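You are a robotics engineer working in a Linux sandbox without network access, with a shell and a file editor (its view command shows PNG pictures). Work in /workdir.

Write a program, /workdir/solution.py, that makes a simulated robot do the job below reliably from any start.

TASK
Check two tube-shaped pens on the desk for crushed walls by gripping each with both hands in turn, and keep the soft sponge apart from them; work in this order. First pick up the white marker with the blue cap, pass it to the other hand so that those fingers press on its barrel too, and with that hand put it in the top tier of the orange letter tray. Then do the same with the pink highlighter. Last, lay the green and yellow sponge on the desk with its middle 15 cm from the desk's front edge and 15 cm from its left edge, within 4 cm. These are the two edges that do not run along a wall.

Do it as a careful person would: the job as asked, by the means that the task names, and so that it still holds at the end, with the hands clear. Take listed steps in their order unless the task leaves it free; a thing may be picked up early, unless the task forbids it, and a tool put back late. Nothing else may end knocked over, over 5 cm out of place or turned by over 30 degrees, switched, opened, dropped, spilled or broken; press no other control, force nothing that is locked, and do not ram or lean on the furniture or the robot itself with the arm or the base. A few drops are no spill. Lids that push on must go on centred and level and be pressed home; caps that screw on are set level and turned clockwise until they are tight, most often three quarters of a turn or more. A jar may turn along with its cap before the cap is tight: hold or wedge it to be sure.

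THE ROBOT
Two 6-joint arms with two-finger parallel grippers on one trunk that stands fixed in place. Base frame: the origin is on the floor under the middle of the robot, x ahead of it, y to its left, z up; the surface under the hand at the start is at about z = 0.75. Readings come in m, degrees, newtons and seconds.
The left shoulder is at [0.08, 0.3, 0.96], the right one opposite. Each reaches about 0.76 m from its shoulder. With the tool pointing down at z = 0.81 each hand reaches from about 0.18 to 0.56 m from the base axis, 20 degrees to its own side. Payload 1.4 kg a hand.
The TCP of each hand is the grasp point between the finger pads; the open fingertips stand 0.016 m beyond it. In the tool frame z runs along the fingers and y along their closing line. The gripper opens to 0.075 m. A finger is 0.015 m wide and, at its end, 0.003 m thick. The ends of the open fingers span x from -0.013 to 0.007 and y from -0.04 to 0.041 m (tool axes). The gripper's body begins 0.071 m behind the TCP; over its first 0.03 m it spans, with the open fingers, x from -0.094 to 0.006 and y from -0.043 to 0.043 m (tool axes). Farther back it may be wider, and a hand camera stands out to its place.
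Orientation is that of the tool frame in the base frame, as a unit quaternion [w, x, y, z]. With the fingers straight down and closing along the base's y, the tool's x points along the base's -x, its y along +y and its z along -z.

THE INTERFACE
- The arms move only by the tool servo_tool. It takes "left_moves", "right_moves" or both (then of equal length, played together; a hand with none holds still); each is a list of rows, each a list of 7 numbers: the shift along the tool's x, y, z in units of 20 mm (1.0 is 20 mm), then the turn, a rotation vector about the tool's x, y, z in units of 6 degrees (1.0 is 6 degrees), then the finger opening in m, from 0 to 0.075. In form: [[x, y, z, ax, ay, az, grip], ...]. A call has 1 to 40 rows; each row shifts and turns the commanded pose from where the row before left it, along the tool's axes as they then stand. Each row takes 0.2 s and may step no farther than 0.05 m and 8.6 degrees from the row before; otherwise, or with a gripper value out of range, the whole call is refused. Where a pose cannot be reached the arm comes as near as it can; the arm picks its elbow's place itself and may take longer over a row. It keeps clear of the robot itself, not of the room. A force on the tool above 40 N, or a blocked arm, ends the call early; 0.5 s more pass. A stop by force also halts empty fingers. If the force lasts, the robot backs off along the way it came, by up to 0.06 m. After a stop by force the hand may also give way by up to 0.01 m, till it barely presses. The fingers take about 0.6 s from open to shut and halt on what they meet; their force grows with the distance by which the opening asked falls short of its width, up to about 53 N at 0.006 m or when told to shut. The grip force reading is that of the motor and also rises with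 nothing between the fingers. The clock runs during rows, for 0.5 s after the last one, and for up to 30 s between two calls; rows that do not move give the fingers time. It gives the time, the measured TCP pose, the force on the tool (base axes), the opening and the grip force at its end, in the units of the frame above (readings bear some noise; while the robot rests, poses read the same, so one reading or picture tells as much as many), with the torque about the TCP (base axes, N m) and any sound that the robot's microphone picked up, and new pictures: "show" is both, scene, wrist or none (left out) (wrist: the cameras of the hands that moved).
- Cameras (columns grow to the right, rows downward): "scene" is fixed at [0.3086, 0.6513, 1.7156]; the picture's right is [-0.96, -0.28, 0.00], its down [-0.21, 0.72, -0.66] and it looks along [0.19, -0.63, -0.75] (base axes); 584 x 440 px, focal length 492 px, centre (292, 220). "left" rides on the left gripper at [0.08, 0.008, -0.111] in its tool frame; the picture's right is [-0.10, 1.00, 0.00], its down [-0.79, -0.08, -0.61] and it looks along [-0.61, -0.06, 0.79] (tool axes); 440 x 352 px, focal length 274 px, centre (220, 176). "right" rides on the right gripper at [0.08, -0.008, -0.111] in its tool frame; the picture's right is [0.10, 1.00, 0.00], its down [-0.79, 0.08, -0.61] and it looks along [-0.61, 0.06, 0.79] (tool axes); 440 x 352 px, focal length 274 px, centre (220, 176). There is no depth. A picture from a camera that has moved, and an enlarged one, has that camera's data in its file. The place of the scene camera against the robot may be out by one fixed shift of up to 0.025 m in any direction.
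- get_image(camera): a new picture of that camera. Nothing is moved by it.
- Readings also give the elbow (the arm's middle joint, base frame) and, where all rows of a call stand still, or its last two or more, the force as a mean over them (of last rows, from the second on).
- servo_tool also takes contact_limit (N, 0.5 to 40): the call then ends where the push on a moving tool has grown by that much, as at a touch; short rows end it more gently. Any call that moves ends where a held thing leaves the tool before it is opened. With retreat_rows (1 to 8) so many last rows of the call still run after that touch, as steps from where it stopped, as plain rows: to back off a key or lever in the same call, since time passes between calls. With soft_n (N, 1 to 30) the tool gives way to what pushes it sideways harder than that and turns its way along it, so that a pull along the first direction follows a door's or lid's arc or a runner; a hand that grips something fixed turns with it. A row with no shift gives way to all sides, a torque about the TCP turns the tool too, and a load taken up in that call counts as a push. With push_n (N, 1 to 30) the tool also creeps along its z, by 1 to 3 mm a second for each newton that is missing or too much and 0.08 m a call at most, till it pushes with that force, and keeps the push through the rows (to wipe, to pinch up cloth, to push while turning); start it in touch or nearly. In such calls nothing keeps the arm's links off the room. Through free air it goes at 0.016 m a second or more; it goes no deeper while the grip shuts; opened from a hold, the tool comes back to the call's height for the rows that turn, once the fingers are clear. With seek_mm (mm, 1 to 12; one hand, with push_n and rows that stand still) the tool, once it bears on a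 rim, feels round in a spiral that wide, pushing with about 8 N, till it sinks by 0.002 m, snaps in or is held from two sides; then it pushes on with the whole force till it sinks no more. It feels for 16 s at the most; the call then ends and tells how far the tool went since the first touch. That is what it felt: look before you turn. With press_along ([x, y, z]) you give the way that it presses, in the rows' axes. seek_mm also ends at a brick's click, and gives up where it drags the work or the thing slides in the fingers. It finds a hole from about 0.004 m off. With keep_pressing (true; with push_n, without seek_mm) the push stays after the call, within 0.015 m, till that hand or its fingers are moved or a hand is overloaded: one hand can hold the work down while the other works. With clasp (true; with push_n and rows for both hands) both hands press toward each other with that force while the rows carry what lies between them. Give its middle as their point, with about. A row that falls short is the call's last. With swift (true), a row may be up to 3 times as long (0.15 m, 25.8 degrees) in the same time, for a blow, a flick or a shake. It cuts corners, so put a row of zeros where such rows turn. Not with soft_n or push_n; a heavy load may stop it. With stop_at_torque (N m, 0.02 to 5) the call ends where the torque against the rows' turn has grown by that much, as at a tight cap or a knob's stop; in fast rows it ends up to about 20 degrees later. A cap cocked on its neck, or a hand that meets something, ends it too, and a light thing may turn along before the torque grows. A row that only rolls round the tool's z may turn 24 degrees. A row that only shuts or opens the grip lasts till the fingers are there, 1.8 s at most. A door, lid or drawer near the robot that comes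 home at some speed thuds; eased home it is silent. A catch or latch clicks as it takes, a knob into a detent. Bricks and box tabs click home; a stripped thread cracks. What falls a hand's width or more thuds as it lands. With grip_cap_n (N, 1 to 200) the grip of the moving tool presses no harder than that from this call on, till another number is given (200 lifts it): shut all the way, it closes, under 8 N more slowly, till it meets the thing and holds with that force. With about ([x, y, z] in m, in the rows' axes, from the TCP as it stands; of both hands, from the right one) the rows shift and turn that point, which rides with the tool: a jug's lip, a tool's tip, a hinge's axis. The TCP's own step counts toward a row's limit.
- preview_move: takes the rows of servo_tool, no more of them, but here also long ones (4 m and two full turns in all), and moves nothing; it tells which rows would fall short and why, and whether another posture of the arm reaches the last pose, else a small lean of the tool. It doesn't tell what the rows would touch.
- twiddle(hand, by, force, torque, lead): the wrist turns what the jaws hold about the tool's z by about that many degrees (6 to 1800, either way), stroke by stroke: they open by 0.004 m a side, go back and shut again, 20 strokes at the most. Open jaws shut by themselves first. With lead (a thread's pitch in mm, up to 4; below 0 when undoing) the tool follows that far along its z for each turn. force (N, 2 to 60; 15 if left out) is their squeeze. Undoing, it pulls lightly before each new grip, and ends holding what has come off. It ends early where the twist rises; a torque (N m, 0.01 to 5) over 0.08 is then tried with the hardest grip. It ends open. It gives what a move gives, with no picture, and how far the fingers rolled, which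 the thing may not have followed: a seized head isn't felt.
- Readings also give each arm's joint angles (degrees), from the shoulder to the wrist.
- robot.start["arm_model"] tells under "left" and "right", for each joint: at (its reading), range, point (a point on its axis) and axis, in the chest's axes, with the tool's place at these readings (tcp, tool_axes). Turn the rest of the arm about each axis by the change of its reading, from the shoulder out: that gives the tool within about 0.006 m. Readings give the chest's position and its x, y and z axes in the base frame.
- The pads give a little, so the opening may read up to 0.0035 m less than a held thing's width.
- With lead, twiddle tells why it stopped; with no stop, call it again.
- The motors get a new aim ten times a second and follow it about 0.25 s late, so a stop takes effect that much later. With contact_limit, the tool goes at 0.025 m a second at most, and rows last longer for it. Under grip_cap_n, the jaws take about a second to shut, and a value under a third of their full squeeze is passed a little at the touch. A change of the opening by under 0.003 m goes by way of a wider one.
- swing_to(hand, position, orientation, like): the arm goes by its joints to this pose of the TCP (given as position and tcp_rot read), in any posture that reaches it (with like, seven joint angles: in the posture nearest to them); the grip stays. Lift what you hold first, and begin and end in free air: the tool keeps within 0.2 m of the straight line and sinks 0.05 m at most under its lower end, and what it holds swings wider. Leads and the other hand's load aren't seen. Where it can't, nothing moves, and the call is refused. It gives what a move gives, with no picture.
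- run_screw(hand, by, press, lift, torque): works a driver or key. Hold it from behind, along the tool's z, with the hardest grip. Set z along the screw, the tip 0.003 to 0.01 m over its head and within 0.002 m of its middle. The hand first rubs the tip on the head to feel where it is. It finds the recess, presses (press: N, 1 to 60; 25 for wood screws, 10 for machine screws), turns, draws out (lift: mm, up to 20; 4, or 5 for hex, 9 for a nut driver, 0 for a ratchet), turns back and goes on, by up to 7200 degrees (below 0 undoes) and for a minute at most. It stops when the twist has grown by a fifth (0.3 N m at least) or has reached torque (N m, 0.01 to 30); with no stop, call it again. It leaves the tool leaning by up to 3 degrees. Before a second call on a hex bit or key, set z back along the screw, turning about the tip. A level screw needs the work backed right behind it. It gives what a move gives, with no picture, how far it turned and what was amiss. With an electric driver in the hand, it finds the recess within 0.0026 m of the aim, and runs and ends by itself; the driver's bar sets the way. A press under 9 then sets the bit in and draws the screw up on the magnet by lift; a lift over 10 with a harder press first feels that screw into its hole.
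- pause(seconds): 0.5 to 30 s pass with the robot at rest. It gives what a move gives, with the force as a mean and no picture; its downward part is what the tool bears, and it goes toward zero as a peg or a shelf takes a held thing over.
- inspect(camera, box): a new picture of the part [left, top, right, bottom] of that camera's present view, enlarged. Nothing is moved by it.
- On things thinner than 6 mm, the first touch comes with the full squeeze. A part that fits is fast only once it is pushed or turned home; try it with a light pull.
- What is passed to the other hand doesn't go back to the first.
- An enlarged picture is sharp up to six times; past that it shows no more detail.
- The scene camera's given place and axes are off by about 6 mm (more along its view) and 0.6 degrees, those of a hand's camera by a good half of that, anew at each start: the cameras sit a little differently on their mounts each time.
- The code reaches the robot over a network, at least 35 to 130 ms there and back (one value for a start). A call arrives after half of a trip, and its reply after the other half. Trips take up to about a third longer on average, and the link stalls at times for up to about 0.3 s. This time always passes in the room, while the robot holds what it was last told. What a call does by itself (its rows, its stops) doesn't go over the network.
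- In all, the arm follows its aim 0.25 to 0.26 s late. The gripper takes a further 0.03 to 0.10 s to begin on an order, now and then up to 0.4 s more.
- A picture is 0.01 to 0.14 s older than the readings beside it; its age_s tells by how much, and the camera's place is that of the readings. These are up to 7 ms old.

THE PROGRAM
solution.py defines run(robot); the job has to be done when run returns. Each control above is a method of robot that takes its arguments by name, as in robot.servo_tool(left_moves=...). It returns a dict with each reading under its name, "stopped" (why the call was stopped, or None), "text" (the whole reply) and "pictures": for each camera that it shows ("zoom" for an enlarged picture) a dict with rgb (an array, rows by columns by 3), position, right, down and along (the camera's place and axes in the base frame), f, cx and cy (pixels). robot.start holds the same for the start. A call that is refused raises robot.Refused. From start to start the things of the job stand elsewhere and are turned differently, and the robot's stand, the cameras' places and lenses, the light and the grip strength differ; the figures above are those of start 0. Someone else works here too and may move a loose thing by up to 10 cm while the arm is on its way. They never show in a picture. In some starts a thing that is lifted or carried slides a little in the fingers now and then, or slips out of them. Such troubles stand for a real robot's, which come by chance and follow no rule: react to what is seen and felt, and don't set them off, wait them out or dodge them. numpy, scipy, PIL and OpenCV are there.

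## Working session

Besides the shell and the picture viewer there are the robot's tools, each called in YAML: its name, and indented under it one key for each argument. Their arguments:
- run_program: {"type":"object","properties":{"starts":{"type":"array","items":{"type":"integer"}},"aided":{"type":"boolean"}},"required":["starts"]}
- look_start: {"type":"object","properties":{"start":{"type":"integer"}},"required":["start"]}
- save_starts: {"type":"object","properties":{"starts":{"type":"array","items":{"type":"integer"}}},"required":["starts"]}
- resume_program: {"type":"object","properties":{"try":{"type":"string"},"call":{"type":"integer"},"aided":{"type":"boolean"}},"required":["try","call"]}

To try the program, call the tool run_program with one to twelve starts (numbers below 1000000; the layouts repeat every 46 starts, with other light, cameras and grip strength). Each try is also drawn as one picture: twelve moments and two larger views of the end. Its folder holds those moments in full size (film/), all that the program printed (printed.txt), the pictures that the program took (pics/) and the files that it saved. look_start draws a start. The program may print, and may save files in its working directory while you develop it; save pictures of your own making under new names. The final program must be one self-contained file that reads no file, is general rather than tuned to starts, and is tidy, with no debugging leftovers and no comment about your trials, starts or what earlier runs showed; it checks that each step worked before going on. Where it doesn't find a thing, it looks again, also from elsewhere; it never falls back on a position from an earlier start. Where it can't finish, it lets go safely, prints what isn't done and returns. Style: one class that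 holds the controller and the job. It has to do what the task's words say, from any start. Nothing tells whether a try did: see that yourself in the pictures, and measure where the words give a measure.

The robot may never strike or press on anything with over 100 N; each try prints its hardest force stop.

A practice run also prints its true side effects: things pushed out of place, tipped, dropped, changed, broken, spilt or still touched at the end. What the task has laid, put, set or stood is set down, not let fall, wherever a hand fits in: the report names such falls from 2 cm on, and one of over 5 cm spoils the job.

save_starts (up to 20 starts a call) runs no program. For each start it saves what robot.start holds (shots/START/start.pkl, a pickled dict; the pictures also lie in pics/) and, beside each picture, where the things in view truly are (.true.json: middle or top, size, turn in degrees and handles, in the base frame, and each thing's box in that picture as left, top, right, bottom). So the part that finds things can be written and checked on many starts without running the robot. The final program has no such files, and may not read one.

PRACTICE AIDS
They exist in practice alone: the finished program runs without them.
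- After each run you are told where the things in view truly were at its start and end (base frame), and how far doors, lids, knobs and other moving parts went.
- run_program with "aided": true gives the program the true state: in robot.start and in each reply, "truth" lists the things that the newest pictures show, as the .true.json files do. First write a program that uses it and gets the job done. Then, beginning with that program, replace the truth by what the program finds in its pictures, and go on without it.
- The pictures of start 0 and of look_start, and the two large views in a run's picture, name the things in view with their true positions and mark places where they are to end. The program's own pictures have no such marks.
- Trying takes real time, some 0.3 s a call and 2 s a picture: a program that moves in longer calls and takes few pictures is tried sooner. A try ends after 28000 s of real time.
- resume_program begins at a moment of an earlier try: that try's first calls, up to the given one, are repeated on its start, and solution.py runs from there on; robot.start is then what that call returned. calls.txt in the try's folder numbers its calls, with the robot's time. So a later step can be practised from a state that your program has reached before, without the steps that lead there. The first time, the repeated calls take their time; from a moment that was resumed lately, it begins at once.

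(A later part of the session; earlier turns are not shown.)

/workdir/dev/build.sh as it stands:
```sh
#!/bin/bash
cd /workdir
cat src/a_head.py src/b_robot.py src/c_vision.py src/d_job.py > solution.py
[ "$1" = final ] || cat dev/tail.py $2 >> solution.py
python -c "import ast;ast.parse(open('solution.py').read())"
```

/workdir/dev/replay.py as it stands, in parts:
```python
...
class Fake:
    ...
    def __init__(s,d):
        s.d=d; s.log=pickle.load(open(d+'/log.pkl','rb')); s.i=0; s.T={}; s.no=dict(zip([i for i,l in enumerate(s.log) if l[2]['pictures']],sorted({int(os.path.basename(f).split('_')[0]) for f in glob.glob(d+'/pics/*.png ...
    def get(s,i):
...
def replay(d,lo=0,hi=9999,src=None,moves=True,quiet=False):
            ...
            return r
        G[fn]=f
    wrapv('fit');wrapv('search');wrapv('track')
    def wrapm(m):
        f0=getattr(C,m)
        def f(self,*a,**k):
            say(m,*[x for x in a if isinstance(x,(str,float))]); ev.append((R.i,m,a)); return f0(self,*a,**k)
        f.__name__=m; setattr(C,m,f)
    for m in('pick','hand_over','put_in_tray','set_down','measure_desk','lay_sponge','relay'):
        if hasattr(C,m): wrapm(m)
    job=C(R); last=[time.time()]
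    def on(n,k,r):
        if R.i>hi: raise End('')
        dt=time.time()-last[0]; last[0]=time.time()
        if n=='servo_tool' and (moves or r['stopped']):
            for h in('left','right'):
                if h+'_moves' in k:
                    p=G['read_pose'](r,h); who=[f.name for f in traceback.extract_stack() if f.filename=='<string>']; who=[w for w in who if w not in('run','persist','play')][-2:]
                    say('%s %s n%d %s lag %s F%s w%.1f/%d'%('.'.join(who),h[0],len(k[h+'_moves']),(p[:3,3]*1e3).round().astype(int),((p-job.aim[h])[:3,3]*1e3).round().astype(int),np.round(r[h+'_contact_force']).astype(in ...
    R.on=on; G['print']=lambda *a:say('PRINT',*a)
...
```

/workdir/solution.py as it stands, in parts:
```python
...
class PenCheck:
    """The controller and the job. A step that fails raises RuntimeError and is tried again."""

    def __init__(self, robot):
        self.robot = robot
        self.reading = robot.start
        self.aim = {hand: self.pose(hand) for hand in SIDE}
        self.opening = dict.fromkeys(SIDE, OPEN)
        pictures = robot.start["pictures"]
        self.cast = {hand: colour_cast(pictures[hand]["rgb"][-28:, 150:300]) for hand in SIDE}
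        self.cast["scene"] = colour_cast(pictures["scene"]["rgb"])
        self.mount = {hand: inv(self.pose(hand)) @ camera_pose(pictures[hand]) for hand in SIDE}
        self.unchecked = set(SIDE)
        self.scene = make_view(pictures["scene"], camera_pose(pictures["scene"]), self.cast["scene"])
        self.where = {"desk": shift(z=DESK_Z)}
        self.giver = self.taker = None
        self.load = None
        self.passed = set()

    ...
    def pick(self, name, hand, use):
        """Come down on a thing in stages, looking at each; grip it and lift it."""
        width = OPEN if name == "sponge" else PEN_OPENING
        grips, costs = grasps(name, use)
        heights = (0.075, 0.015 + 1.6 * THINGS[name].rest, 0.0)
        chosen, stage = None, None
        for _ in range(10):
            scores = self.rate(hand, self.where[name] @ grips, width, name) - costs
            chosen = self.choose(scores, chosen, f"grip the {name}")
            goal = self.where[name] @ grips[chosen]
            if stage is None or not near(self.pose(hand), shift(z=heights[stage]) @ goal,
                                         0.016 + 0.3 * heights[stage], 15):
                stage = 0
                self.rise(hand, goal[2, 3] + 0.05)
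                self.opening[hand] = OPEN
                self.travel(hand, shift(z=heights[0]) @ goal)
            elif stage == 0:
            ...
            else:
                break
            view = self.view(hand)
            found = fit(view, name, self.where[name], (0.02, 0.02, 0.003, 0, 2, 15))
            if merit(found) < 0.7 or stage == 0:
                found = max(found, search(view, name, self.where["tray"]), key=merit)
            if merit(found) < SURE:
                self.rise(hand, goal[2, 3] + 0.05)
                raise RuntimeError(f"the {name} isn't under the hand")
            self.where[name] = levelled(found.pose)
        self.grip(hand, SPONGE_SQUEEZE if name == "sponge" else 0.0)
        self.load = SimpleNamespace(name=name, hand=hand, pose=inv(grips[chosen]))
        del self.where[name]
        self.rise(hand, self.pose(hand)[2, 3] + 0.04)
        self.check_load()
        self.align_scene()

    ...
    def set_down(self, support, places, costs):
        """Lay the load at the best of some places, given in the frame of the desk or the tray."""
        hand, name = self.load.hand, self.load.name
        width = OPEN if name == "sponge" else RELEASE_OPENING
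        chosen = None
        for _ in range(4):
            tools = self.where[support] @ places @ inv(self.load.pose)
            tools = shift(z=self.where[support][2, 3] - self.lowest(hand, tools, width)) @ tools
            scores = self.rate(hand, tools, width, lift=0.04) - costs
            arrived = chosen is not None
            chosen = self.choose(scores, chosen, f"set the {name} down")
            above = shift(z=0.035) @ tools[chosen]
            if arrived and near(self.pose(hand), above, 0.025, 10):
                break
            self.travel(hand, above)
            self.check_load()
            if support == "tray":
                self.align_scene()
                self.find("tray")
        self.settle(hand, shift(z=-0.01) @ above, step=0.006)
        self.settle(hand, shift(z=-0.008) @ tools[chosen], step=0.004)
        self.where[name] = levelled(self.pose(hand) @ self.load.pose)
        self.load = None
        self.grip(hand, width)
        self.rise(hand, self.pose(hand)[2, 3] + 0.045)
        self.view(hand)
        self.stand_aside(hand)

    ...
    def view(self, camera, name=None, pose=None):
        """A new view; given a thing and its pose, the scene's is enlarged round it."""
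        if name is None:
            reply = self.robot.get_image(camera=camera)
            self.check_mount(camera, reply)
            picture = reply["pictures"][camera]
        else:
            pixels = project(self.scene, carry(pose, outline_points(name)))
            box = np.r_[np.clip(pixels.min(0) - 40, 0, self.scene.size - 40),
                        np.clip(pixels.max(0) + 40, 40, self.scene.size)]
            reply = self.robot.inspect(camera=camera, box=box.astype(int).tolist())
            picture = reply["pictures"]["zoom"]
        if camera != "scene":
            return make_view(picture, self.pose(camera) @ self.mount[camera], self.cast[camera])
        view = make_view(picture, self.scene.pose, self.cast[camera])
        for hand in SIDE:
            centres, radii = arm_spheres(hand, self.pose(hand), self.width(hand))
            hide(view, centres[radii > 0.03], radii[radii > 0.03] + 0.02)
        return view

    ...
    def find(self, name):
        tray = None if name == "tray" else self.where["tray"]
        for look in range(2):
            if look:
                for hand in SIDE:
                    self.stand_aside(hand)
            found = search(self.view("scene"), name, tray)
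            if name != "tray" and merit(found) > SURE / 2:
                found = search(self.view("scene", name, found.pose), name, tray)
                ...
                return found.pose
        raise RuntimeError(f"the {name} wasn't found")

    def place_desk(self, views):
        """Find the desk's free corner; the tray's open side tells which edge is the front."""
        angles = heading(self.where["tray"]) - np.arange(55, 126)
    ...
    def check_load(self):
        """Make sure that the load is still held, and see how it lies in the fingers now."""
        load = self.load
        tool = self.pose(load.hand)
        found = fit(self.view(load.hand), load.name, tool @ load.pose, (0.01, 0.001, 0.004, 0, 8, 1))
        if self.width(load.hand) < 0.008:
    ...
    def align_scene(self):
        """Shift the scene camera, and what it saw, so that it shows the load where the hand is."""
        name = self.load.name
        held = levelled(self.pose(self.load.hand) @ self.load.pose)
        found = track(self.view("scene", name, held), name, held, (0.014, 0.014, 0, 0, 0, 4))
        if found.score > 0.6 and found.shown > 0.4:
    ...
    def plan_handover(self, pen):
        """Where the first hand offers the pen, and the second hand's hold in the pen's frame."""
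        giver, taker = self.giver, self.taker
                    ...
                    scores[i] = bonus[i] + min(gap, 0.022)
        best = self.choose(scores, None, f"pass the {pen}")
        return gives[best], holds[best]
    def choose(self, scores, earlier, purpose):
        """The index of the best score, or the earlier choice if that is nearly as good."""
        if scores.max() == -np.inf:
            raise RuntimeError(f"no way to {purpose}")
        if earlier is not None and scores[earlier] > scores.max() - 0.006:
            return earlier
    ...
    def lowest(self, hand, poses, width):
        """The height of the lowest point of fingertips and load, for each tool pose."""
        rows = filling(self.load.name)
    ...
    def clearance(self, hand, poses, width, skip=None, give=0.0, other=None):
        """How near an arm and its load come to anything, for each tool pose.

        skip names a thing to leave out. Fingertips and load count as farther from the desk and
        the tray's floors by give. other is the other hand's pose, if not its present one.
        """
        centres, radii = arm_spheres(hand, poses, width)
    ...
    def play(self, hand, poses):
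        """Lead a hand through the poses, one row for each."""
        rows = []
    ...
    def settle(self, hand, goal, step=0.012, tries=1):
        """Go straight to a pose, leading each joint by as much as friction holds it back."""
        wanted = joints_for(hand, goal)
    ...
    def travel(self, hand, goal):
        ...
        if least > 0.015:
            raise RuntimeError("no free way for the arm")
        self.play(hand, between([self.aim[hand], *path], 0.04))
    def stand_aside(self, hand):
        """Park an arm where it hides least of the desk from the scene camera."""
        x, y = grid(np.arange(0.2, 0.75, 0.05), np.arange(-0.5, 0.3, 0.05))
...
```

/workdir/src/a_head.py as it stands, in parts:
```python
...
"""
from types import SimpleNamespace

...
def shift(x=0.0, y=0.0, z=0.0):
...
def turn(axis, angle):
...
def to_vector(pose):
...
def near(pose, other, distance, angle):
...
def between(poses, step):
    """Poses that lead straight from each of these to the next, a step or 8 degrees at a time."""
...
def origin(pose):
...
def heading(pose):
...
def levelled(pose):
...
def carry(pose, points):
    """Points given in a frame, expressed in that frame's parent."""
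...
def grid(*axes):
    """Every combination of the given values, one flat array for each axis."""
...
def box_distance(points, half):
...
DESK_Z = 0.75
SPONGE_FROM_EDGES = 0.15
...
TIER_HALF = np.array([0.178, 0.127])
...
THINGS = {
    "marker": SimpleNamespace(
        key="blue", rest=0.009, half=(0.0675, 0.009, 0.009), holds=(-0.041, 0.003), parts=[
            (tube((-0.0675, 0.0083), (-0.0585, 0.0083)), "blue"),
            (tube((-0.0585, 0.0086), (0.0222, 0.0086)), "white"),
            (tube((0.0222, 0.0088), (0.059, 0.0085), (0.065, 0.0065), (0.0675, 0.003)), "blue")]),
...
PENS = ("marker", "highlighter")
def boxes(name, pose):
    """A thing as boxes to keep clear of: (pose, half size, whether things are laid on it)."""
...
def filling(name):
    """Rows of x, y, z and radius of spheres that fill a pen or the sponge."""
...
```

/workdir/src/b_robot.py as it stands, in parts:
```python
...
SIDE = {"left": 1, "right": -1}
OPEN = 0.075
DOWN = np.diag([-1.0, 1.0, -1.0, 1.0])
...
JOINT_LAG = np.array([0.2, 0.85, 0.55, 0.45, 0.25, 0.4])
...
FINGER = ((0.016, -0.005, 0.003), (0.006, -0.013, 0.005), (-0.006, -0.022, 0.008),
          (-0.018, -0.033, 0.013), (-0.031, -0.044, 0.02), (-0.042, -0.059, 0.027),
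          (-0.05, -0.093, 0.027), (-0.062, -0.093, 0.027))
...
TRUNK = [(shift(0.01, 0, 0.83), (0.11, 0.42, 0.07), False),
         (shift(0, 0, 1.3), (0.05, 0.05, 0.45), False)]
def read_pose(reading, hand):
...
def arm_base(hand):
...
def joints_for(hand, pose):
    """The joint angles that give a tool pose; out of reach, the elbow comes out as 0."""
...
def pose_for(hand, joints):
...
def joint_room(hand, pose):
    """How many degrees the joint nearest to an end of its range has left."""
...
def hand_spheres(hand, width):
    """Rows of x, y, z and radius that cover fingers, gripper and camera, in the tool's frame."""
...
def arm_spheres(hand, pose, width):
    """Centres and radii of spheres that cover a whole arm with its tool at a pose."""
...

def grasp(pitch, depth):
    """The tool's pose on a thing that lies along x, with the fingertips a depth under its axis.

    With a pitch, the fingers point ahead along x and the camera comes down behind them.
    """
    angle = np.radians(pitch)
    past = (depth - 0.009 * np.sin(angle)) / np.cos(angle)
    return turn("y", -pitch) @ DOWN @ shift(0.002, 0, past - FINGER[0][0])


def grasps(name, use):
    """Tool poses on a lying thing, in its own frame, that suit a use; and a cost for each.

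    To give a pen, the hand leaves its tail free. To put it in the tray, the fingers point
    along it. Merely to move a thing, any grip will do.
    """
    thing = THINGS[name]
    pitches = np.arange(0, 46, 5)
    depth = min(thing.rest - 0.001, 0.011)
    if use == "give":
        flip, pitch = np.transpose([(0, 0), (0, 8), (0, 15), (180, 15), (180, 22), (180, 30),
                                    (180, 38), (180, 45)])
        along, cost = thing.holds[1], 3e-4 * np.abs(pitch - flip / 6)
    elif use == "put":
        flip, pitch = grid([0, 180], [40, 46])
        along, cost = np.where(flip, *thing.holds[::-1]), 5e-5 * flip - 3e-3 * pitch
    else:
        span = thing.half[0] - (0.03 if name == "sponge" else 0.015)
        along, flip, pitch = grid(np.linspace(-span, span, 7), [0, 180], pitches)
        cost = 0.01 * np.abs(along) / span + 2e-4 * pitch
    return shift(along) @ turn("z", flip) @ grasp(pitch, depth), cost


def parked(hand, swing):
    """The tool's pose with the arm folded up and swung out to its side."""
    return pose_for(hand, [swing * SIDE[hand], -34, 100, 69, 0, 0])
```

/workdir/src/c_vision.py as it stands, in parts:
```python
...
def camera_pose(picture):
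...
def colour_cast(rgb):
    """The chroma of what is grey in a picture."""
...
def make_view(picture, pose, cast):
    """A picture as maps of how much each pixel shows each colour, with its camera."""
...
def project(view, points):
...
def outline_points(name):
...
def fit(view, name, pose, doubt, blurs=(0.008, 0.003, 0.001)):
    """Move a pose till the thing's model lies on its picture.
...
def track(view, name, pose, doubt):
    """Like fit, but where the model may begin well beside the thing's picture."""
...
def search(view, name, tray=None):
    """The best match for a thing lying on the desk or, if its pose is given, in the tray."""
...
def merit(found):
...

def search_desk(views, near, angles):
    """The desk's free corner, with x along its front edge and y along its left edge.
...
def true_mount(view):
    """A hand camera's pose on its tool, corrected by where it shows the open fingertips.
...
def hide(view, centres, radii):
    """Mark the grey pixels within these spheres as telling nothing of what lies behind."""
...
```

```bash
cd /workdir && cp src/d_job.py dev/d_job_old.py && python - <<'E'
import re
s=open('src/b_robot.py').read()
a=s.index('\n\n\ndef grasp(pitch'); b=s.index('def parked')
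s=s[:a]+'''

def grasp(pitch, depth):
    """The tool's pose on a thing that lies along x, with the fingertips a depth under its axis.

    With a pitch, the fingers point ahead along x and the camera comes down behind them.
    """
    angle = np.radians(pitch)
    past = (depth - 0.009 * np.sin(angle)) / np.cos(angle)
    return turn("y", -pitch) @ DOWN @ shift(0.002, 0, past - FINGER[0][0])


def grasps(name, use):
    """Grips on a lying thing, in its own frame: the tool's pose open and shut, and a cost.

    To "give" a pen, the hand leaves its tail free. To "put" it in the tray, the fingers point
    along it. To "move" a thing, any grip will do, even a skew one that shutting squares up.
    """
    thing = THINGS[name]
    skew = lean = 0.0
    if use == "give":
        flip, pitch = np.transpose([(0, 0), (0, 8), (0, 15), (180, 15), (180, 22), (180, 30),
                                    (180, 38), (180, 45)])
        along, cost = thing.holds[1], 3e-4 * np.abs(pitch - flip / 6)
    elif use == "put":
        flip, pitch = grid([0, 180], [40, 46])
        along, cost = np.where(flip, *thing.holds[::-1]), 5e-5 * flip - 3e-3 * pitch
    else:
        span, slack = (0.045, 25) if name in PENS else (0.015, 7)
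        along, flip, pitch, skew, lean = grid(np.linspace(-span, span, 5), [0, 180],
                                              np.arange(0, 46, 9), [-slack, 0, slack], [-12, 0, 12])
        cost = 0.01 * np.abs(along) / span + 2e-4 * pitch + 0.015 * (skew != 0) + 0.02 * (lean != 0)
    place, tool = shift(along) @ turn("z", flip), grasp(pitch, min(thing.rest - 0.001, 0.011))
    return place @ turn("z", skew) @ turn("x", lean) @ tool, place @ tool, cost


'''+s[b:]
open('src/b_robot.py','w').write(s)
E
cat > src/d_job.py <<'E'


# ------------------------------------------------------------------ the job

ROUNDS = 10
SURE = 0.5
PEN_OPENING, TAKE_OPENING, RELEASE_OPENING, SPONGE_SQUEEZE = 0.04, 0.05, 0.034, 0.053
SPONGE_GOAL = shift(SPONGE_FROM_EDGES, SPONGE_FROM_EDGES, THINGS["sponge"].rest)
TAKE = grasp(66, 0.015)
# The taking hand on its way to a pen's tail: looking from above, behind the tail, on it.
TAKE_STAGES = np.array([shift(-0.045, 0, 0.06) @ grasp(46, 0.015), shift(-0.05) @ TAKE, TAKE])


class PenCheck:
    """The controller and the job.

    A step looks at how things stand, returns True if its work is done, and else does what is
    next. What goes wrong raises RuntimeError. So a step is repeated till it has checked itself.
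    """

    def __init__(self, robot):
        self.robot = robot
        self.reading = robot.start
        self.aim = {hand: self.pose(hand) for hand in SIDE}
        self.opening = dict.fromkeys(SIDE, OPEN)
        pictures = robot.start["pictures"]
        self.cast = {hand: colour_cast(pictures[hand]["rgb"][-28:, 150:300]) for hand in SIDE}
        self.cast["scene"] = colour_cast(pictures["scene"]["rgb"])
        self.mount = {hand: inv(self.pose(hand)) @ camera_pose(pictures[hand]) for hand in SIDE}
        self.unchecked = set(SIDE)
        self.scene = make_view(pictures["scene"], camera_pose(pictures["scene"]),
                               self.cast["scene"])
        self.where = {"desk": shift(z=DESK_Z)}
        self.giver, self.taker = "right", "left"
        self.load = None
        self.passed = set()
        self.troubles = 0

    def run(self):
        steps = [("finding the tray", self.survey)]
        steps += [(f"passing the {pen} into the top tier", self.check_pen, pen) for pen in PENS]
        steps += [("finding the desk's edges", self.measure_desk),
                  ("laying the sponge at its place", self.lay_sponge)]
        while steps and self.persist(*steps[0]):
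            steps.pop(0)
        self.persist("letting go", self.let_go)
        print("Not done: " + "; ".join(step[0] for step in steps) if steps else "All done.")

    def persist(self, title, step, *arguments):
        """Repeat a step till it finds its work done, and tell whether it came to that."""
        self.troubles = 0
        for _ in range(ROUNDS):
            try:
                self.regroup()
                if step(*arguments):
                    return True
            except (RuntimeError, self.robot.Refused) as trouble:
                print(f"Trouble in {title}: {trouble}")
                self.troubles += 1
                if self.load:
                    self.load.troubles += 1
        return False

    def regroup(self):
        """See whether the load is still held, and take the free hands out of the way."""
        if self.load and not self.holds(self.load.hand):
            self.load = None
        for hand in self.free_hands():
            if self.reading[hand + "_gripper_force"] > 1.5:
                self.grip(hand, min(self.width(hand) + 0.02, OPEN))
            self.stand_aside(hand)

    # Steps

    def survey(self):
        self.find("tray")
        if self.where["tray"][1, 3] < 0:
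            self.giver, self.taker = "left", "right"
        view = self.view("scene")
        self.place_desk([view])
        for name in (*PENS, "sponge"):
            self.note(name, search(view, name, self.where["tray"]))
        return True

    def check_pen(self, pen):
        giver, taker = self.giver, self.taker
        choices = ([(taker, "put"), (taker, "move")] if pen in self.passed
                   else [(giver, "give"), (giver, "move"), (taker, "move")])
        if self.load is None:
            self.find(pen)
            if pen in self.passed and self.where[pen][2, 3] > self.where["tray"][2, 3]:
                return True
            self.fetch(pen, choices)
        if self.load.use == "move" or self.load.troubles > 1:
            self.lay_within_reach(*choices[0])
            return False
        if self.load.use == "give":
            self.hand_over(pen)
        self.put_in_tray(pen)
        return False

    def measure_desk(self):
        desk = self.where["desk"]
        views = [self.view("scene")]
        for point in carry(desk, np.array([[0.22, 0.01, 0.085], [0.01, 0.22, 0.085]])):
            hand = self.hover(point)
            if hand:
                views.append(self.view(hand))
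        self.place_desk(views)
        return near(desk @ SPONGE_GOAL, self.where["desk"] @ SPONGE_GOAL, 0.04, 8)

    def lay_sponge(self):
        desk = self.where["desk"]
        places = SPONGE_GOAL @ turn("z", np.arange(0, 360, 10))
        hands = sorted(SIDE, key=lambda hand: norm(origin(desk @ SPONGE_GOAL) - arm_base(hand)))
        if self.load is None:
            self.find("sponge")
            if norm(origin(self.where["sponge"]) - origin(desk @ SPONGE_GOAL)) < 0.025:
                return True
            self.fetch("sponge", [(hand, "move") for hand in hands])
        if self.load.troubles > 1:
            self.lay_within_reach(hands[0], "move")
        else:
            self.set_down("desk", places, 0.0)
        return False

    def let_go(self):
        if self.load is None:
            return True
        self.lay_within_reach(self.load.hand, "move")
        return False

    # Handling

    def fetch(self, name, choices):
        """Pick a thing up by the first pair of a hand and a use that has a grip on it."""
        for hand, use in choices:
            if self.rate_grips(name, hand, use).max() > -np.inf:
                return self.pick(name, hand, use)
        raise RuntimeError(f"the {name} is out of reach")

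    def pick(self, name, hand, use):
        """Come down on a thing in stages, looking at each; grip it and lift it."""
        opened, shut, _ = grasps(name, use)
        heights = np.array([0.075, 0.015 + 1.6 * THINGS[name].rest, -0.004])
        level = self.where[name][2, 3]
        chosen, stage = None, -1
        for _ in range(12):
            chosen = self.choose(self.rate_grips(name, hand, use), chosen, f"grip the {name}")
            goals = shift(z=heights) @ self.where[name] @ opened[chosen]
            on_course = near(self.pose(hand), goals[stage], 0.017 + 0.3 * abs(heights[stage]), 15)
            stage = stage + 1 if on_course else 0
            if stage == len(heights):
                break
            if stage == 0:
                self.rise(hand, goals[0][2, 3] - 0.025)
                self.opening[hand] = OPEN
                self.travel(hand, goals[0])
            else:
                self.opening[hand] = PEN_OPENING if name in PENS else OPEN
                self.settle(hand, goals[stage], step=0.012 if stage == 1 else 0.004)
            view = self.view(hand)
            found = fit(view, name, self.where[name], (0.02, 0.02, 0.003, 0, 2, 15))
            if merit(found) < 0.7 or stage == 0:
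                found = max(found, search(view, name, self.where["tray"]), key=merit)
            if not self.note(name, found):
                raise RuntimeError(f"the {name} isn't under the hand")
        else:
            raise RuntimeError(f"the hand didn't get down on the {name}")
        del self.where[name]
        self.take(name, hand, use, shut[chosen])
        self.check_load()
        self.align_scene(level)
        self.rise(hand, self.pose(hand)[2, 3] + 0.05)
        self.check_load()

    def take(self, name, hand, use, grip):
        """Shut a hand on a thing, which makes it the load."""
        self.grip(hand, 0.0 if name in PENS else SPONGE_SQUEEZE)
        if not self.holds(hand) or self.width(hand) > 2 * THINGS[name].half[1] + 0.003:
            raise RuntimeError(f"the {hand} hand missed the {name}")
        self.load = SimpleNamespace(name=name, hand=hand, use=use, pose=inv(grip), troubles=0)

    def hand_over(self, pen):
        giver, taker = self.giver, self.taker
        for _ in range(3):
            planned = self.load.pose
            give, hold = self.plan_handover(pen)
            self.travel(giver, give)
            self.check_load()
            if near(planned, self.load.pose, 0.005, 8):
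                break
        seen = self.pose(giver) @ self.load.pose
        self.opening[taker] = OPEN
        self.travel(taker, seen @ hold @ TAKE_STAGES[0])
        for stage, doubt in zip(TAKE_STAGES[[1, 2, 2]], (0.015, 0.007, 0.004)):
            found = track(self.view(taker), pen, seen, doubt * np.array([0.5, 1, 1, 0, 400, 400]))
            if merit(found) > SURE:
                seen = found.pose
            self.opening[taker] = TAKE_OPENING
            self.settle(taker, seen @ hold @ stage, tries=2)
        self.take(pen, taker, "put", shift(hold[0, 3]) @ TAKE)
        self.passed.add(pen)
        self.grip(giver, PEN_OPENING)
        self.line(giver, self.aim[giver] @ shift(z=-0.06))
        self.stand_aside(giver)
        self.check_load()

    def put_in_tray(self, pen):
        """Lay a pen well behind the top tier's front edge, each pen in a lane of its own."""
        u, v, yaw, roll = grid(np.arange(-0.13, -0.04, 0.01), np.arange(-0.06, 0.061, 0.015),
                               np.arange(-90, 31, 10), np.arange(-30, 31, 15))
        grip = origin(inv(self.load.pose))[0]
        outward = 0 if self.load.pose[2, 0] > 0 else 180
        places = shift(u, v) @ turn("z", yaw + outward) @ turn("x", roll) @ shift(-grip)
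        front = carry(places, filling(pen)[:, :3])[..., 0].min(1) + TIER_HALF[0]
        lane = 0.03 * SIDE[self.taker] * (1 if pen == PENS[1] else -1)
        costs = (2e-4 * np.abs(roll) + 1e-4 * np.abs(yaw) + 0.3 * np.abs(v - lane)
                 - 0.5 * np.minimum(front, 0.05))
        self.spot("tray", "scene")
        self.set_down("tray", places, costs)

    def lay_within_reach(self, hand, use):
        """Set the load down on bare desk, where a hand can pick it up afresh for a use."""
        name = self.load.name
        x, y, yaw = grid(*[np.arange(0.07, 0.55, 0.04)] * 2, np.arange(0, 360, 20))
        places = shift(x, y, THINGS[name].rest) @ turn("z", yaw)
        poses = self.where["desk"] @ places
        grips, _, costs = grasps(name, use)
        room = joint_room(hand, poses[:, None] @ grips[np.argsort(costs)[:20]]).max(1)
        bare = self.bare_radius(origin(poses))
        self.set_down("desk", places, -np.minimum(bare, 0.09) - 0.003 * np.clip(room, -5, 18))

    def set_down(self, support, places, costs):
        """Lay the load at the best of some places, given in the frame of the desk or the tray."""
        hand, name = self.load.hand, self.load.name
        width = RELEASE_OPENING if name in PENS else OPEN
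        lift, back = (0.07, 0.05) if support == "tray" else (0.05, 0.0)
        chosen = None
        for _ in range(4):
            tools = self.where[support] @ places @ inv(self.load.pose)
            tools = shift(z=self.where[support][2, 3] - self.lowest(hand, tools, width)) @ tools
            porches = shift(z=lift) @ tools @ shift(z=-back)
            arrived = chosen is not None
            chosen = self.choose(self.rate(hand, tools, porches, width) - costs, chosen,
                                 f"set the {name} down")
            if arrived and near(self.pose(hand), porches[chosen], 0.025, 10):
                break
            self.travel(hand, porches[chosen])
            self.check_load()
            if support == "tray":
                self.align_scene()
                self.spot("tray", "scene")
        self.settle(hand, shift(z=0.03) @ tools[chosen], step=0.008)
        self.touch_down(hand, tools[chosen])
        self.where[name] = levelled(self.pose(hand) @ self.load.pose)
        self.load = None
        self.grip(hand, width)
        self.rise(hand, self.pose(hand)[2, 3] + 0.04)
        self.line(hand, porches[chosen])

    # Seeing

    def check_mount(self, hand, picture):
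        if hand in self.unchecked and self.width(hand) > OPEN - 0.0005:
            mount = true_mount(make_view(picture, self.mount[hand], self.cast[hand]))
            if mount is not None:
                self.mount[hand] = mount
                self.unchecked.remove(hand)

    def view(self, camera, name=None, pose=None):
        """A new view; given a thing and its pose, the scene's is enlarged round it."""
        if name is None:
            picture = self.robot.get_image(camera=camera)["pictures"][camera]
        else:
            pixels = project(self.scene, carry(pose, outline_points(name)))
            box = np.r_[np.clip(pixels.min(0) - 40, 0, self.scene.size - 40),
                        np.clip(pixels.max(0) + 40, 40, self.scene.size)].astype(int).tolist()
            picture = self.robot.inspect(camera=camera, box=box)["pictures"]["zoom"]
        if camera in SIDE:
            self.check_mount(camera, picture)
            return make_view(picture, self.pose(camera) @ self.mount[camera], self.cast[camera])
        view = make_view(picture, self.scene.pose, self.cast[camera])
        for hand in SIDE:
            centres, radii = arm_spheres(hand, self.pose(hand), self.width(hand))
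            hide(view, centres[radii > 0.03], radii[radii > 0.03] + 0.02)
        return view

    def note(self, name, found):
        """Take a match as a thing's place if it is good enough, and tell whether it was."""
        if merit(found) > SURE:
            self.where[name] = levelled(found.pose)
        return merit(found) > SURE

    def spot(self, name, camera):
        """Seek a thing in a camera's picture, and tell whether it is there."""
        tray = None if name == "tray" else self.where["tray"]
        found = search(self.view(camera), name, tray)
        guess = found.pose if merit(found) > SURE / 2 else self.where.get(name)
        if camera == "scene" and name != "tray" and guess is not None:
            found = max(found, search(self.view(camera, name, guess), name, tray), key=merit)
        return self.note(name, found)

    def lookouts(self):
        """Cameras to look with: the scene's, with the arms in various places, then the hands'."""
        yield "scene"
        for swing in (100, 5):
            for hand in self.free_hands():
                self.travel(hand, parked(hand, swing))
            yield "scene"
        x, y = grid([0.08, 0.26, 0.44], [0.08, 0.26, 0.44])
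        for point in carry(self.where["desk"], np.c_[x, y, np.full(x.shape, 0.2)]):
            hand = self.hover(point)
            if hand:
                yield hand

    def find(self, name):
        if not any(self.spot(name, camera) for camera in self.lookouts()):
            raise RuntimeError(f"the {name} wasn't found")

    def place_desk(self, views):
        """Find the desk's free corner; the tray's open side tells which edge is the front."""
        angles = heading(self.where["tray"]) - np.arange(55, 126)
        self.where["desk"] = search_desk(views, (0.35, -0.1), angles)

    def bare_radius(self, points):
        """How far round each point the scene camera shows nothing but the desk's wood."""
        view = self.view("scene")
        x, y = grid(*[np.arange(-0.01, 0.65, 0.012)] * 2)
        cells = carry(self.where["desk"], np.c_[x, y, np.zeros(x.shape)])
        column, row = np.clip(project(view, cells), 0, view.size - 1).astype(int).T
        covered = (view.colours["wood"] - view.colours["orange"])[row, column] < 0.5
        return cdist(points, cells[covered | (np.minimum(x, y) < 0)]).min(1)

    def check_load(self):
        """Make sure that the load is still held, and see how it lies in the fingers now.

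        A pen that is held for the tray shows only its end, which tells nothing of how it lies.
        """
        load = self.load
        if not self.holds(load.hand):
            raise RuntimeError(f"the {load.name} has left the hand")
        if load.use != "put":
            tool = self.pose(load.hand)
            found = fit(self.view(load.hand), load.name, tool @ load.pose,
                        (0.01, 0.001, 0.001, 0, 4, 1))
            if merit(found) > SURE:
                load.pose = inv(tool) @ found.pose

    def align_scene(self, level=None):
        """Shift the scene camera, and what it saw, so that it shows the load where the hand is.

        level is the load's height, where that is known better than the arm reads it.
        """
        name = self.load.name
        held = levelled(self.pose(self.load.hand) @ self.load.pose)
        held[2, 3] = level or held[2, 3]
        found = track(self.view("scene", name, held), name, held, (0.014, 0.014, 0, 0, 0, 4))
        if found.score > 0.6 and found.shown > 0.4:
            correction = shift(*origin(held) - origin(found.pose))
            self.scene.pose = correction @ self.scene.pose
            for other in self.where.keys() - {"desk"}:
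                self.where[other] = correction @ self.where[other]

    # Planning

    def plan_handover(self, pen):
        """Where the first hand offers the pen, and the second hand's hold in the pen's frame."""
        giver, taker = self.giver, self.taker
        x, y, z, yaw, roll, apart = grid(
            [0.36, 0.42], [-0.2, -0.12, 0.0, 0.1], [0.81, 0.84, 0.88], np.arange(-180, 180, 15),
            np.arange(-75, 76, 15), [-100, -80, 80, 100])
        pens = shift(x, y, z) @ turn("z", yaw) @ turn("x", roll)
        holds = shift(THINGS[pen].holds[0]) @ turn("x", apart)
        gives = pens @ inv(self.load.pose)
        takes = (pens @ holds)[:, None] @ TAKE_STAGES
        room = np.minimum.reduce([joint_room(giver, gives), joint_room(taker, takes).min(1),
                                  joint_room(giver, gives @ shift(z=-0.06))])
        bonus = 4e-4 * np.minimum(room, 25) + 0.1 * np.minimum(self.inland(pens), 0.12) - 0.1 * z
        scores = np.full(len(pens), -np.inf)
        for i in sorted(np.flatnonzero(room > 10), key=lambda i: -bonus[i]):
            if bonus[i] + 0.022 > scores.max():
                gap = min(
                    self.clearance(giver, gives[i:i + 1], PEN_OPENING)[0] - 0.01,
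                    self.clearance(taker, takes[i], TAKE_OPENING, pen, parked(giver, 70)).min()
                    - 0.015,
                    self.clearance(taker, takes[i], TAKE_OPENING, pen, gives[i]).min())
                if gap > 0.005:
                    scores[i] = bonus[i] + min(gap, 0.022)
        best = self.choose(scores, None, f"pass the {pen}")
        return gives[best], holds[best]

    def choose(self, scores, earlier, purpose):
        """The index of the best score, or the earlier choice if that is nearly as good.

        After troubles the scores are jumbled a little, so that the same isn't tried again.
        """
        if scores.max() == -np.inf:
            raise RuntimeError(f"no way to {purpose}")
        jumble = np.random.default_rng(self.troubles).random(len(scores))
        scores = scores + 0.003 * self.troubles * jumble
        if earlier is not None and scores[earlier] > scores.max() - 0.006:
            return earlier
        return scores.argmax()

    def inland(self, poses):
        """How far each pose is from the nearer of the desk's free edges."""
        return origin(inv(self.where["desk"]) @ poses)[..., :2].min(-1)

    def lowest(self, hand, poses, width):
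        """The height of the lowest point of fingertips and load, for each tool pose."""
        rows = filling(self.load.name)
        tips = hand_spheres(hand, width)
        rows = np.r_[np.c_[carry(self.load.pose, rows[:, :3]), rows[:, 3]], tips[tips[:, 2] > 0]]
        return (carry(poses, rows[:, :3])[..., 2] - rows[:, 3]).min(-1)

    def spheres(self, hand, poses, width, skip):
        """Centres and radii for an arm and its load, and which of them are fingers or load."""
        centres, radii = arm_spheres(hand, poses, width)
        low = radii < 0.007
        if self.load and self.load.hand == hand and self.load.name != skip:
            rows = filling(self.load.name)
            centres = np.concatenate([centres, carry(poses @ self.load.pose, rows[:, :3])], -2)
            radii, low = np.r_[radii, rows[:, 3]], np.r_[low, [True] * len(rows)]
        return centres, radii, low

    def clearance(self, hand, poses, width, skip=None, other=None, give=0.0):
        """How near an arm and its load come to anything, for each tool pose.

        skip names a thing to leave out. other is the other hand's pose, if not its present one.
        Fingers and load count as farther from the desk and the tray's floors by give.
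        """
        centres, radii, low = self.spheres(hand, poses, width, skip)
        obstacles = [box for name, pose in self.where.items() if name != skip
                     for box in boxes(name, pose)]
        outer = norm(centres - arm_base(hand), axis=-1) > 0.1
        gaps = [(box_distance(carry(inv(pose), centres), half) - radii + give * bears * low)
                .min(-1, where=outer, initial=1) for pose, half, bears in obstacles + TRUNK]
        partner = "left" if hand == "right" else "right"
        others, sizes, _ = self.spheres(partner, self.pose(partner) if other is None else other,
                                        max(self.width(partner), RELEASE_OPENING), skip)
        gaps.append([((cdist(own, others) - sizes).min(1) - radii).min() for own in centres])
        return np.min(gaps, 0)

    def rate(self, hand, poses, porches, width, skip=None):
        """How good tool poses are to work at, coming from the porches, by clearance and joints."""
        room = np.minimum(joint_room(hand, poses), joint_room(hand, porches))
        gap = np.zeros(len(poses))
        gap[room > 3] = self.clearance(hand, poses[room > 3], width, skip, give=0.04)
        return np.where(gap > 0.002, np.minimum(gap, 0.03) + 4e-4 * np.minimum(room, 20), -np.inf)

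    def rate_grips(self, name, hand, use):
        grips, _, costs = grasps(name, use)
        poses = self.where[name] @ grips
        width = PEN_OPENING if name in PENS else OPEN
        return self.rate(hand, poses, shift(z=0.07) @ poses, width, name) - costs

    def route(self, hand, goal):
        """Tool poses that lead to a goal, by a short way that keeps well clear of everything."""
        width = max(self.opening[hand], self.width(hand))
        ends = np.array([self.pose(hand), goal])
        at_ends = self.clearance(hand, ends, width)
        nodes = np.concatenate([retreats(hand, pose) for pose in ends])
        joints = joints_for(hand, nodes)
        last = len(retreats(hand, ends[0]))

        @cache
        def leg(start, end):
            count = int(norm(joints[end] - joints[start]) / 4) + 2
            poses = pose_for(hand, np.linspace(joints[start], joints[end], count)[1:])
            wanted = (at_ends + 0.2 * cdist(origin(poses), origin(ends))).min(1, initial=0.05)
            return poses, (wanted - self.clearance(hand, poses, width)).max(initial=0.005)

        def toll(way):
            carried = self.load is not None and self.load.hand == hand
            return (0.02 * norm(np.diff(origin(nodes[way]), axis=0), axis=1).sum()
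                    + 0.1 * carried * max(0.06 - self.inland(nodes[way]).min(), 0))

        least, best = np.inf, None
        for way in sorted(([0, a, b, last] for a in range(last) for b in range(last, len(nodes))),
                          key=toll):
            legs = [way[:2], way[2:], way[1:3]]
            if all(toll(way) + leg(*ends)[1] < least for ends in legs):
                least, best = toll(way) + max(leg(*ends)[1] for ends in legs), way
        path = np.concatenate([leg(*pair)[0] for pair in zip(best, best[1:])])
        if self.clearance(hand, path, width).min() < at_ends.min(initial=0.025) - 0.012:
            raise RuntimeError("no free way for the arm")
        return path

    # Moving

    def pose(self, hand):
        return read_pose(self.reading, hand)

    def width(self, hand):
        return self.reading[hand + "_width"]

    def holds(self, hand):
        return self.width(hand) > 0.008 and self.reading[hand + "_gripper_force"] > 1.5

    def free_hands(self):
        return [hand for hand in (self.taker, self.giver)
                if self.load is None or self.load.hand != hand]

    def play(self, hand, poses):
        """Lead a hand through the poses, one row for each."""
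        rows = []
        for pose in poses:
            step = to_vector(inv(self.aim[hand]) @ pose) / np.repeat([0.02, 6], 3)
            rows.append([*step.tolist(), self.opening[hand]])
            self.aim[hand] = pose
        for first in range(0, len(rows), 40):
            self.reading = self.robot.servo_tool(**{hand + "_moves": rows[first:first + 40]})
            if self.reading["stopped"]:
                self.aim[hand] = self.pose(hand)
                raise RuntimeError(self.reading["stopped"])

    def grip(self, hand, opening):
        self.opening[hand] = opening
        self.play(hand, [self.aim[hand]] * 3)

    def line(self, hand, goal, step=0.012):
        self.play(hand, between([self.aim[hand], goal], step))

    def settle(self, hand, goal, step=0.012, tries=1):
        """Go straight to a pose, leading each joint by as much as friction holds it back."""
        wanted = joints_for(hand, goal)
        for attempt in range(tries):
            if near(self.pose(hand), goal, 0.002, 1.5):
                break
            now = joints_for(hand, self.pose(hand))
            lag, way = joints_for(hand, self.aim[hand]) - now, wanted - now
            kept = (np.abs(way) < 0.12) | ((lag * way > 0) & (attempt > 0))
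            lead = np.where(kept, np.clip(lag / JOINT_LAG, -1.8, 1.8), np.sign(way))
            self.line(hand, pose_for(hand, wanted + lead * JOINT_LAG), step)

    def touch_down(self, hand, goal):
        """Go down to a pose, and a little farther unless the hand already rests there."""
        self.settle(hand, goal, step=0.004)
        for _ in range(3):
            before = self.pose(hand)[2, 3]
            self.line(hand, shift(z=-0.007) @ self.aim[hand], step=0.004)
            if before - self.pose(hand)[2, 3] < 0.003:
                break

    def rise(self, hand, z):
        if z > self.pose(hand)[2, 3]:
            self.settle(hand, shift(z=z - self.pose(hand)[2, 3]) @ self.pose(hand))

    def travel(self, hand, goal):
        self.play(hand, between([self.aim[hand], *self.route(hand, goal)], 0.04))

    def hover(self, point):
        """Bring a free hand to a point to look down from there; tell which, or None."""
        yaw, pitch = grid(np.arange(-180, 180, 15), [0, 15, 30, 45])
        poses = shift(*point) @ turn("z", yaw) @ shift(-0.001 * pitch) @ grasp(pitch, 0.01)
        scores = {hand: self.rate(hand, poses, poses, OPEN) - 4e-4 * pitch
                  for hand in self.free_hands()[::-1]}
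        hand = max(scores, key=lambda hand: scores[hand].max())
        if scores[hand].max() == -np.inf:
            return None
        self.travel(hand, poses[scores[hand].argmax()])
        return hand

    def stand_aside(self, hand):
        """Park an arm where it hides least of the desk from the scene camera."""
        x, y = grid(np.arange(0.2, 0.75, 0.05), np.arange(-0.5, 0.3, 0.05))
        sights = np.linspace(np.c_[x, y, np.full(x.shape, DESK_Z)], origin(self.scene.pose), 30)

        def hidden(swing):
            centres, radii = arm_spheres(hand, parked(hand, swing), OPEN)
            gaps = cdist(sights.reshape(-1, 3), centres[radii > 0.01]).min(1).reshape(30, -1)
            return (gaps.min(0) < 0.06).sum() + 0.05 * abs(swing - 70)

        goal = parked(hand, min((10, 40, 70, 100), key=hidden))
        if not near(self.pose(hand), goal, 0.03, 10):
            if "tray" not in self.where:
                self.line(hand, parked(hand, 0), step=0.03)
            self.travel(hand, goal)


def run(robot):
    PenCheck(robot).run()
E
python - <<'E'
s=open('/workdir/src/d_job.py').read()
s=s.replace("""        self.unchecked = set(SIDE)
""","""        self.unchecked = set(SIDE)
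        for hand in SIDE:
            self.check_mount(hand, pictures[hand])
""")
s=s.replace("leg(*ends)[1] < least for ends in legs","leg(*pair)[1] < least for pair in legs").replace("max(leg(*ends)[1] for ends in legs)","max(leg(*pair)[1] for pair in legs)")
open('/workdir/src/d_job.py','w').write(s)
s=open('/workdir/src/b_robot.py').read()
s+='''

def retreats(hand, pose):
    """A tool pose, and the reachable ones that lie back along the tool, inward and above it."""
    inward = np.r_[(arm_base(hand) - origin(pose))[:2], 0]
    back, nearer, up = grid([0, 0.06], [0, 0.08, 0.18], [0, 0.05, 0.1, 0.17, 0.25])
    poses = shift(*np.outer(inward / norm(inward), nearer)) @ shift(z=up) @ pose @ shift(z=-back)
    return poses[(joint_room(hand, poses) > 0) | (back + nearer + up == 0)]
'''
open('/workdir/src/b_robot.py','w').write(s)
s=open('/workdir/src/a_head.py').read()
s=s.replace("from types import","from functools import cache\nfrom types import")
open('/workdir/src/a_head.py','w').write(s)
s=open('/workdir/src/c_vision.py').read()
s=s.replace("def search_desk(views, near, angles)","def search_desk(views, middle, angles)").replace("near[0]","middle[0]").replace("near[1]","middle[1]")
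open('/workdir/src/c_vision.py','w').write(s)
s=open('/workdir/dev/replay.py').read()
s=s.replace("'relay')","'lay_within_reach')")
open('/workdir/dev/replay.py','w').write(s)
E
python --version; head -c 300 src/b_robot.py | cat -A | head -4; dev/build.sh dev; python -m pyflakes solution.py 2>&1 | head
```

```text
Python 3.13.15
$
# --------------------------------------------------------------- the robot$
$
SIDE = {"left": 1, "right": -1}$
python3.13: No module named pyflakes
```

run_program:
  starts: [0,3,24]
  aided: true

```text
start 0: the program ran to its end; ended at 182 s after 107 calls; force stops 0; side effects: highlighter pink is still touched; picture: runs/012_start0/film.png
truly, at the start (base frame, m): marker pen middle [0.506, -0.353, 0.759], turned 60.0 degrees; third letter tray top [0.772, 0.103, 0.934], turned -46.0 degrees; highlighter middle [0.268, -0.364, 0.758], turned 77.0 degrees; sponge middle [0.46, -0.148, 0.766]; desk top top [0.894, -0.377, 0.75], turned -45.0 degrees; eraser middle [0.383, -0.494, 0.756], turned -45.0 degrees; lower front tray link middle [0.636, -0.03, 0.825], turned to 0.0 degrees (shut 0.0, open 39.0); upper front tray link middle [0.689, 0.022, 0.914], turned to 0.0 degrees (shut 0.0, open 39.0); second tray tier middle [0.735, 0.067, 0.856], turned to 0.0 degrees (shut 0.0, open 39.0); three-tier letter tray middle [0.666, -0.001, 0.784], turned -46.0 degrees; lower rear tray link middle [0.758, 0.09, 0.825], turned to 0.0 degrees (shut 0.0, open 39.0); third tray tier middle [0.788, 0.119, 0.945], turned to 0.0 degrees (shut 0.0, open 39.0); upper rear tray link middle [0.811, 0.142, 0.914], turned to 0.0 degrees (shut 0.0, open 39.0); voucher file cover middle [0.818, -0.353, 0.752], turned to -0.0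 degrees (shut 101.0, open 0.0)
truly, at the end (base frame, m): marker pen middle [0.747, 0.009, 0.942], turned 2.0 degrees; third letter tray top [0.772, 0.103, 0.934], turned -46.0 degrees; highlighter middle [0.671, 0.059, 1.03], turned 23.0 degrees; sponge middle [0.46, -0.148, 0.766]; desk top top [0.894, -0.377, 0.75], turned -45.0 degrees; upper front tray link middle [0.689, 0.022, 0.914], turned to 0.0 degrees (shut 0.0, open 39.0); third tray tier middle [0.788, 0.119, 0.945], turned to 0.0 degrees (shut 0.0, open 39.0); second tray tier middle [0.735, 0.067, 0.856], turned to 0.0 degrees (shut 0.0, open 39.0); lower front tray link middle [0.636, -0.03, 0.825], turned to 0.0 degrees (shut 0.0, open 39.0); upper rear tray link middle [0.811, 0.142, 0.914], turned to 0.0 degrees (shut 0.0, open 39.0); lower rear tray link middle [0.758, 0.09, 0.825], turned to 0.0 degrees (shut 0.0, open 39.0); three-tier letter tray middle [0.666, -0.001, 0.784], turned -46.0 degrees; eraser middle [0.383, -0.494, 0.756], turned -45.0 degrees
truly, parts that move: lower front tray link turns from 0 (shut) to 39 (open) degrees: 0 at the start, 0 to 0 on the way, 0 at the end; upper front tray link turns from 0 (shut) to 39 (open) degrees: 0 at the start, 0 to 0 on the way, 0 at the end; second tray tier turns from 0 (shut) to 39 (open) degrees: 0 at the start, 0 to 0 on the way, 0 at the end; lower rear tray link turns from 0 (shut) to 39 (open) degrees: 0 at the start, 0 to 0 on the way, 0 at the end; third tray tier turns from 0 (shut) to 39 (open) degrees: 0 at the start, 0 to 0 on the way, 0 at the end; upper rear tray link turns from 0 (shut) to 39 (open) degrees: 0 at the start, 0 to 0 on the way, 0 at the end; voucher file cover turns from 101 (shut) to 0 (open) degrees: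 -0 at the start, -0 to -0 on the way, -0 at the end; voucher file spine turns from 90 (shut) to 0 (open) degrees: 0 at the start, 0 to 0 on the way, 0 at the end
Trouble in passing the highlighter into the top tier: no way to set the highlighter down
Trouble in passing the highlighter into the top tier: no way to set the highlighter down
Trouble in passing the highlighter into the top tier: no way to set the highlighter down
Trouble in passing the highlighter into the top tier: no way to set the highlighter down
Trouble in passing the highlighter into the top tier: no way to set the highlighter down
Trouble in passing the highlighter into the top tier: no way to set the highlighter down
Trouble in passing the highlighter into the top tier: no way to set the highlighter down
Trouble in passing the highlighter into the top tier: no way to set the highlighter down
Trouble in passing the highlighter into the top tier: no way to set the highlighter down
Trouble in passing the highlighter into the top tier: no way to set the highlighter down
Trouble in letting go: no way to set the highlighter down
Trouble in letting go: no way to set the highlighter down
Trouble in letting go: no way to set the highlighter down
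Trouble in letting go: no way to set the highlighter down
Trouble in letting go: no way to set the highlighter down
Trouble in letting go: no way to set the highlighter down
Trouble in letting go: no way to set the highlighter down
Trouble in letting go: no way to set the highlighter down
Trouble in letting go: no way to set the highlighter down
Trouble in letting go: no way to set the highlighter down
Not done: passing the highlighter into the top tier; finding the desk's edges; laying the sponge at its place

start 3: the program ran to its end; ended at 278 s after 128 calls; force stops 0; side effects: none; picture: runs/012_start3/film.png
truly, at the start (base frame, m): marker pen middle [0.579, -0.24, 0.759], turned 25.0 degrees; third letter tray top [0.809, 0.212, 0.934], turned -46.0 degrees; highlighter middle [0.525, -0.191, 0.758], turned -131.0 degrees; sponge middle [0.518, -0.057, 0.766]; desk top top [0.929, -0.271, 0.75], turned -45.0 degrees; eraser middle [0.421, -0.385, 0.756], turned -45.0 degrees; lower front tray link middle [0.674, 0.078, 0.825], turned to 0.0 degrees (shut 0.0, open 39.0); upper front tray link middle [0.727, 0.131, 0.914], turned to 0.0 degrees (shut 0.0, open 39.0); three-tier letter tray middle [0.703, 0.107, 0.784], turned -46.0 degrees; second tray tier middle [0.772, 0.175, 0.856], turned to 0.0 degrees (shut 0.0, open 39.0); lower rear tray link middle [0.796, 0.198, 0.825], turned to 0.0 degrees (shut 0.0, open 39.0); third tray tier middle [0.825, 0.227, 0.945], turned to 0.0 degrees (shut 0.0, open 39.0)
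truly, at the end (base frame, m): marker pen middle [0.783, 0.128, 0.942], turned 16.0 degrees; third letter tray top [0.809, 0.212, 0.934], turned -46.0 degrees; highlighter middle [0.754, 0.181, 0.943], turned 26.0 degrees; sponge middle [0.35, -0.18, 0.766]; desk top top [0.929, -0.271, 0.75], turned -45.0 degrees; eraser middle [0.421, -0.385, 0.756], turned -45.0 degrees
truly, parts that move: lower front tray link turns from 0 (shut) to 39 (open) degrees: 0 at the start, 0 to 0 on the way, 0 at the end; upper front tray link turns from 0 (shut) to 39 (open) degrees: 0 at the start, 0 to 0 on the way, 0 at the end; second tray tier turns from 0 (shut) to 39 (open) degrees: 0 at the start, 0 to 0 on the way, 0 at the end; lower rear tray link turns from 0 (shut) to 39 (open) degrees: 0 at the start, 0 to 0 on the way, 0 at the end; third tray tier turns from 0 (shut) to 39 (open) degrees: 0 at the start, 0 to 0 on the way, 0 at the end; voucher file cover turns from 101 (shut) to 0 (open) degrees: -0 at the start, -0 to -0 on the way, -0 at the end; voucher file spine turns from 90 (shut) to 0 (open) degrees: 0 at the start, 0 to 0 on the way, 0 at the end; upper rear tray link turns from 0 (shut) to 39 (open) degrees: 0 at the start, 0 to 0 on the way, 0 at the end
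All done.

start 24: the program ran to its end; ended at 356 s after 155 calls; force stops 0; side effects: none; picture: runs/012_start24/film.png
truly, at the start (base frame, m): marker pen middle [0.468, 0.199, 0.759], turned 86.0 degrees; third letter tray top [0.392, 0.667, 0.934], turned -1.0 degrees; highlighter middle [0.311, 0.077, 0.758], turned -32.0 degrees; sponge middle [0.359, 0.236, 0.766]; lower front tray link middle [0.39, 0.477, 0.825], turned to 0.0 degrees (shut 0.0, open 39.0); upper front tray link middle [0.391, 0.551, 0.914], turned to 0.0 degrees (shut 0.0, open 39.0); three-tier letter tray middle [0.39, 0.518, 0.784], turned -1.0 degrees; second tray tier middle [0.391, 0.615, 0.856], turned to 0.0 degrees (shut 0.0, open 39.0); eraser middle [0.54, -0.03, 0.756], turned 0.0 degrees; lower rear tray link middle [0.391, 0.648, 0.825], turned to 0.0 degrees (shut 0.0, open 39.0); third tray tier middle [0.392, 0.689, 0.945], turned to 0.0 degrees (shut 0.0, open 39.0); voucher file cover middle [0.778, 0.329, 0.752], turned to -0.0 degrees (shut 101.0, open 0.0); upper rear tray link middle [0.392, 0.722, 0.914], turned to 0.0 degrees (shut 0.0, open 39.0)
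truly, at the end (base frame, m): marker pen middle [0.421, 0.599, 0.943], turned 79.0 degrees; third letter tray top [0.392, 0.667, 0.934], turned 0.0 degrees; highlighter middle [0.34, 0.575, 0.942], turned 90.0 degrees; sponge middle [0.392, 0.032, 0.766]; upper front tray link middle [0.391, 0.552, 0.914], turned to 0.0 degrees (shut 0.0, open 39.0); third tray tier middle [0.392, 0.689, 0.945], turned to 0.0 degrees (shut 0.0, open 39.0); second tray tier middle [0.391, 0.615, 0.856], turned to 0.0 degrees (shut 0.0, open 39.0); lower front tray link middle [0.39, 0.477, 0.825], turned to 0.0 degrees (shut 0.0, open 39.0); upper rear tray link middle [0.392, 0.723, 0.914], turned to 0.0 degrees (shut 0.0, open 39.0); lower rear tray link middle [0.392, 0.648, 0.825], turned to 0.0 degrees (shut 0.0, open 39.0); three-tier letter tray middle [0.391, 0.518, 0.784], turned 0.0 degrees
truly, parts that move: lower front tray link turns from 0 (shut) to 39 (open) degrees: 0 at the start, 0 to 0 on the way, 0 at the end; upper front tray link turns from 0 (shut) to 39 (open) degrees: 0 at the start, 0 to 0 on the way, 0 at the end; second tray tier turns from 0 (shut) to 39 (open) degrees: 0 at the start, 0 to 0 on the way, 0 at the end; lower rear tray link turns from 0 (shut) to 39 (open) degrees: 0 at the start, 0 to 0 on the way, 0 at the end; third tray tier turns from 0 (shut) to 39 (open) degrees: 0 at the start, 0 to 0 on the way, 0 at the end; voucher file cover turns from 101 (shut) to 0 (open) degrees: -0 at the start, -0 to -0 on the way, -0 at the end; upper rear tray link turns from 0 (shut) to 39 (open) degrees: 0 at the start, 0 to 0 on the way, 0 at the end; bill file cover turns from 101 (shut) to 0 (open) degrees: -0 at the start, -0 to -0 on the way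, -0 at the end
All done.
```

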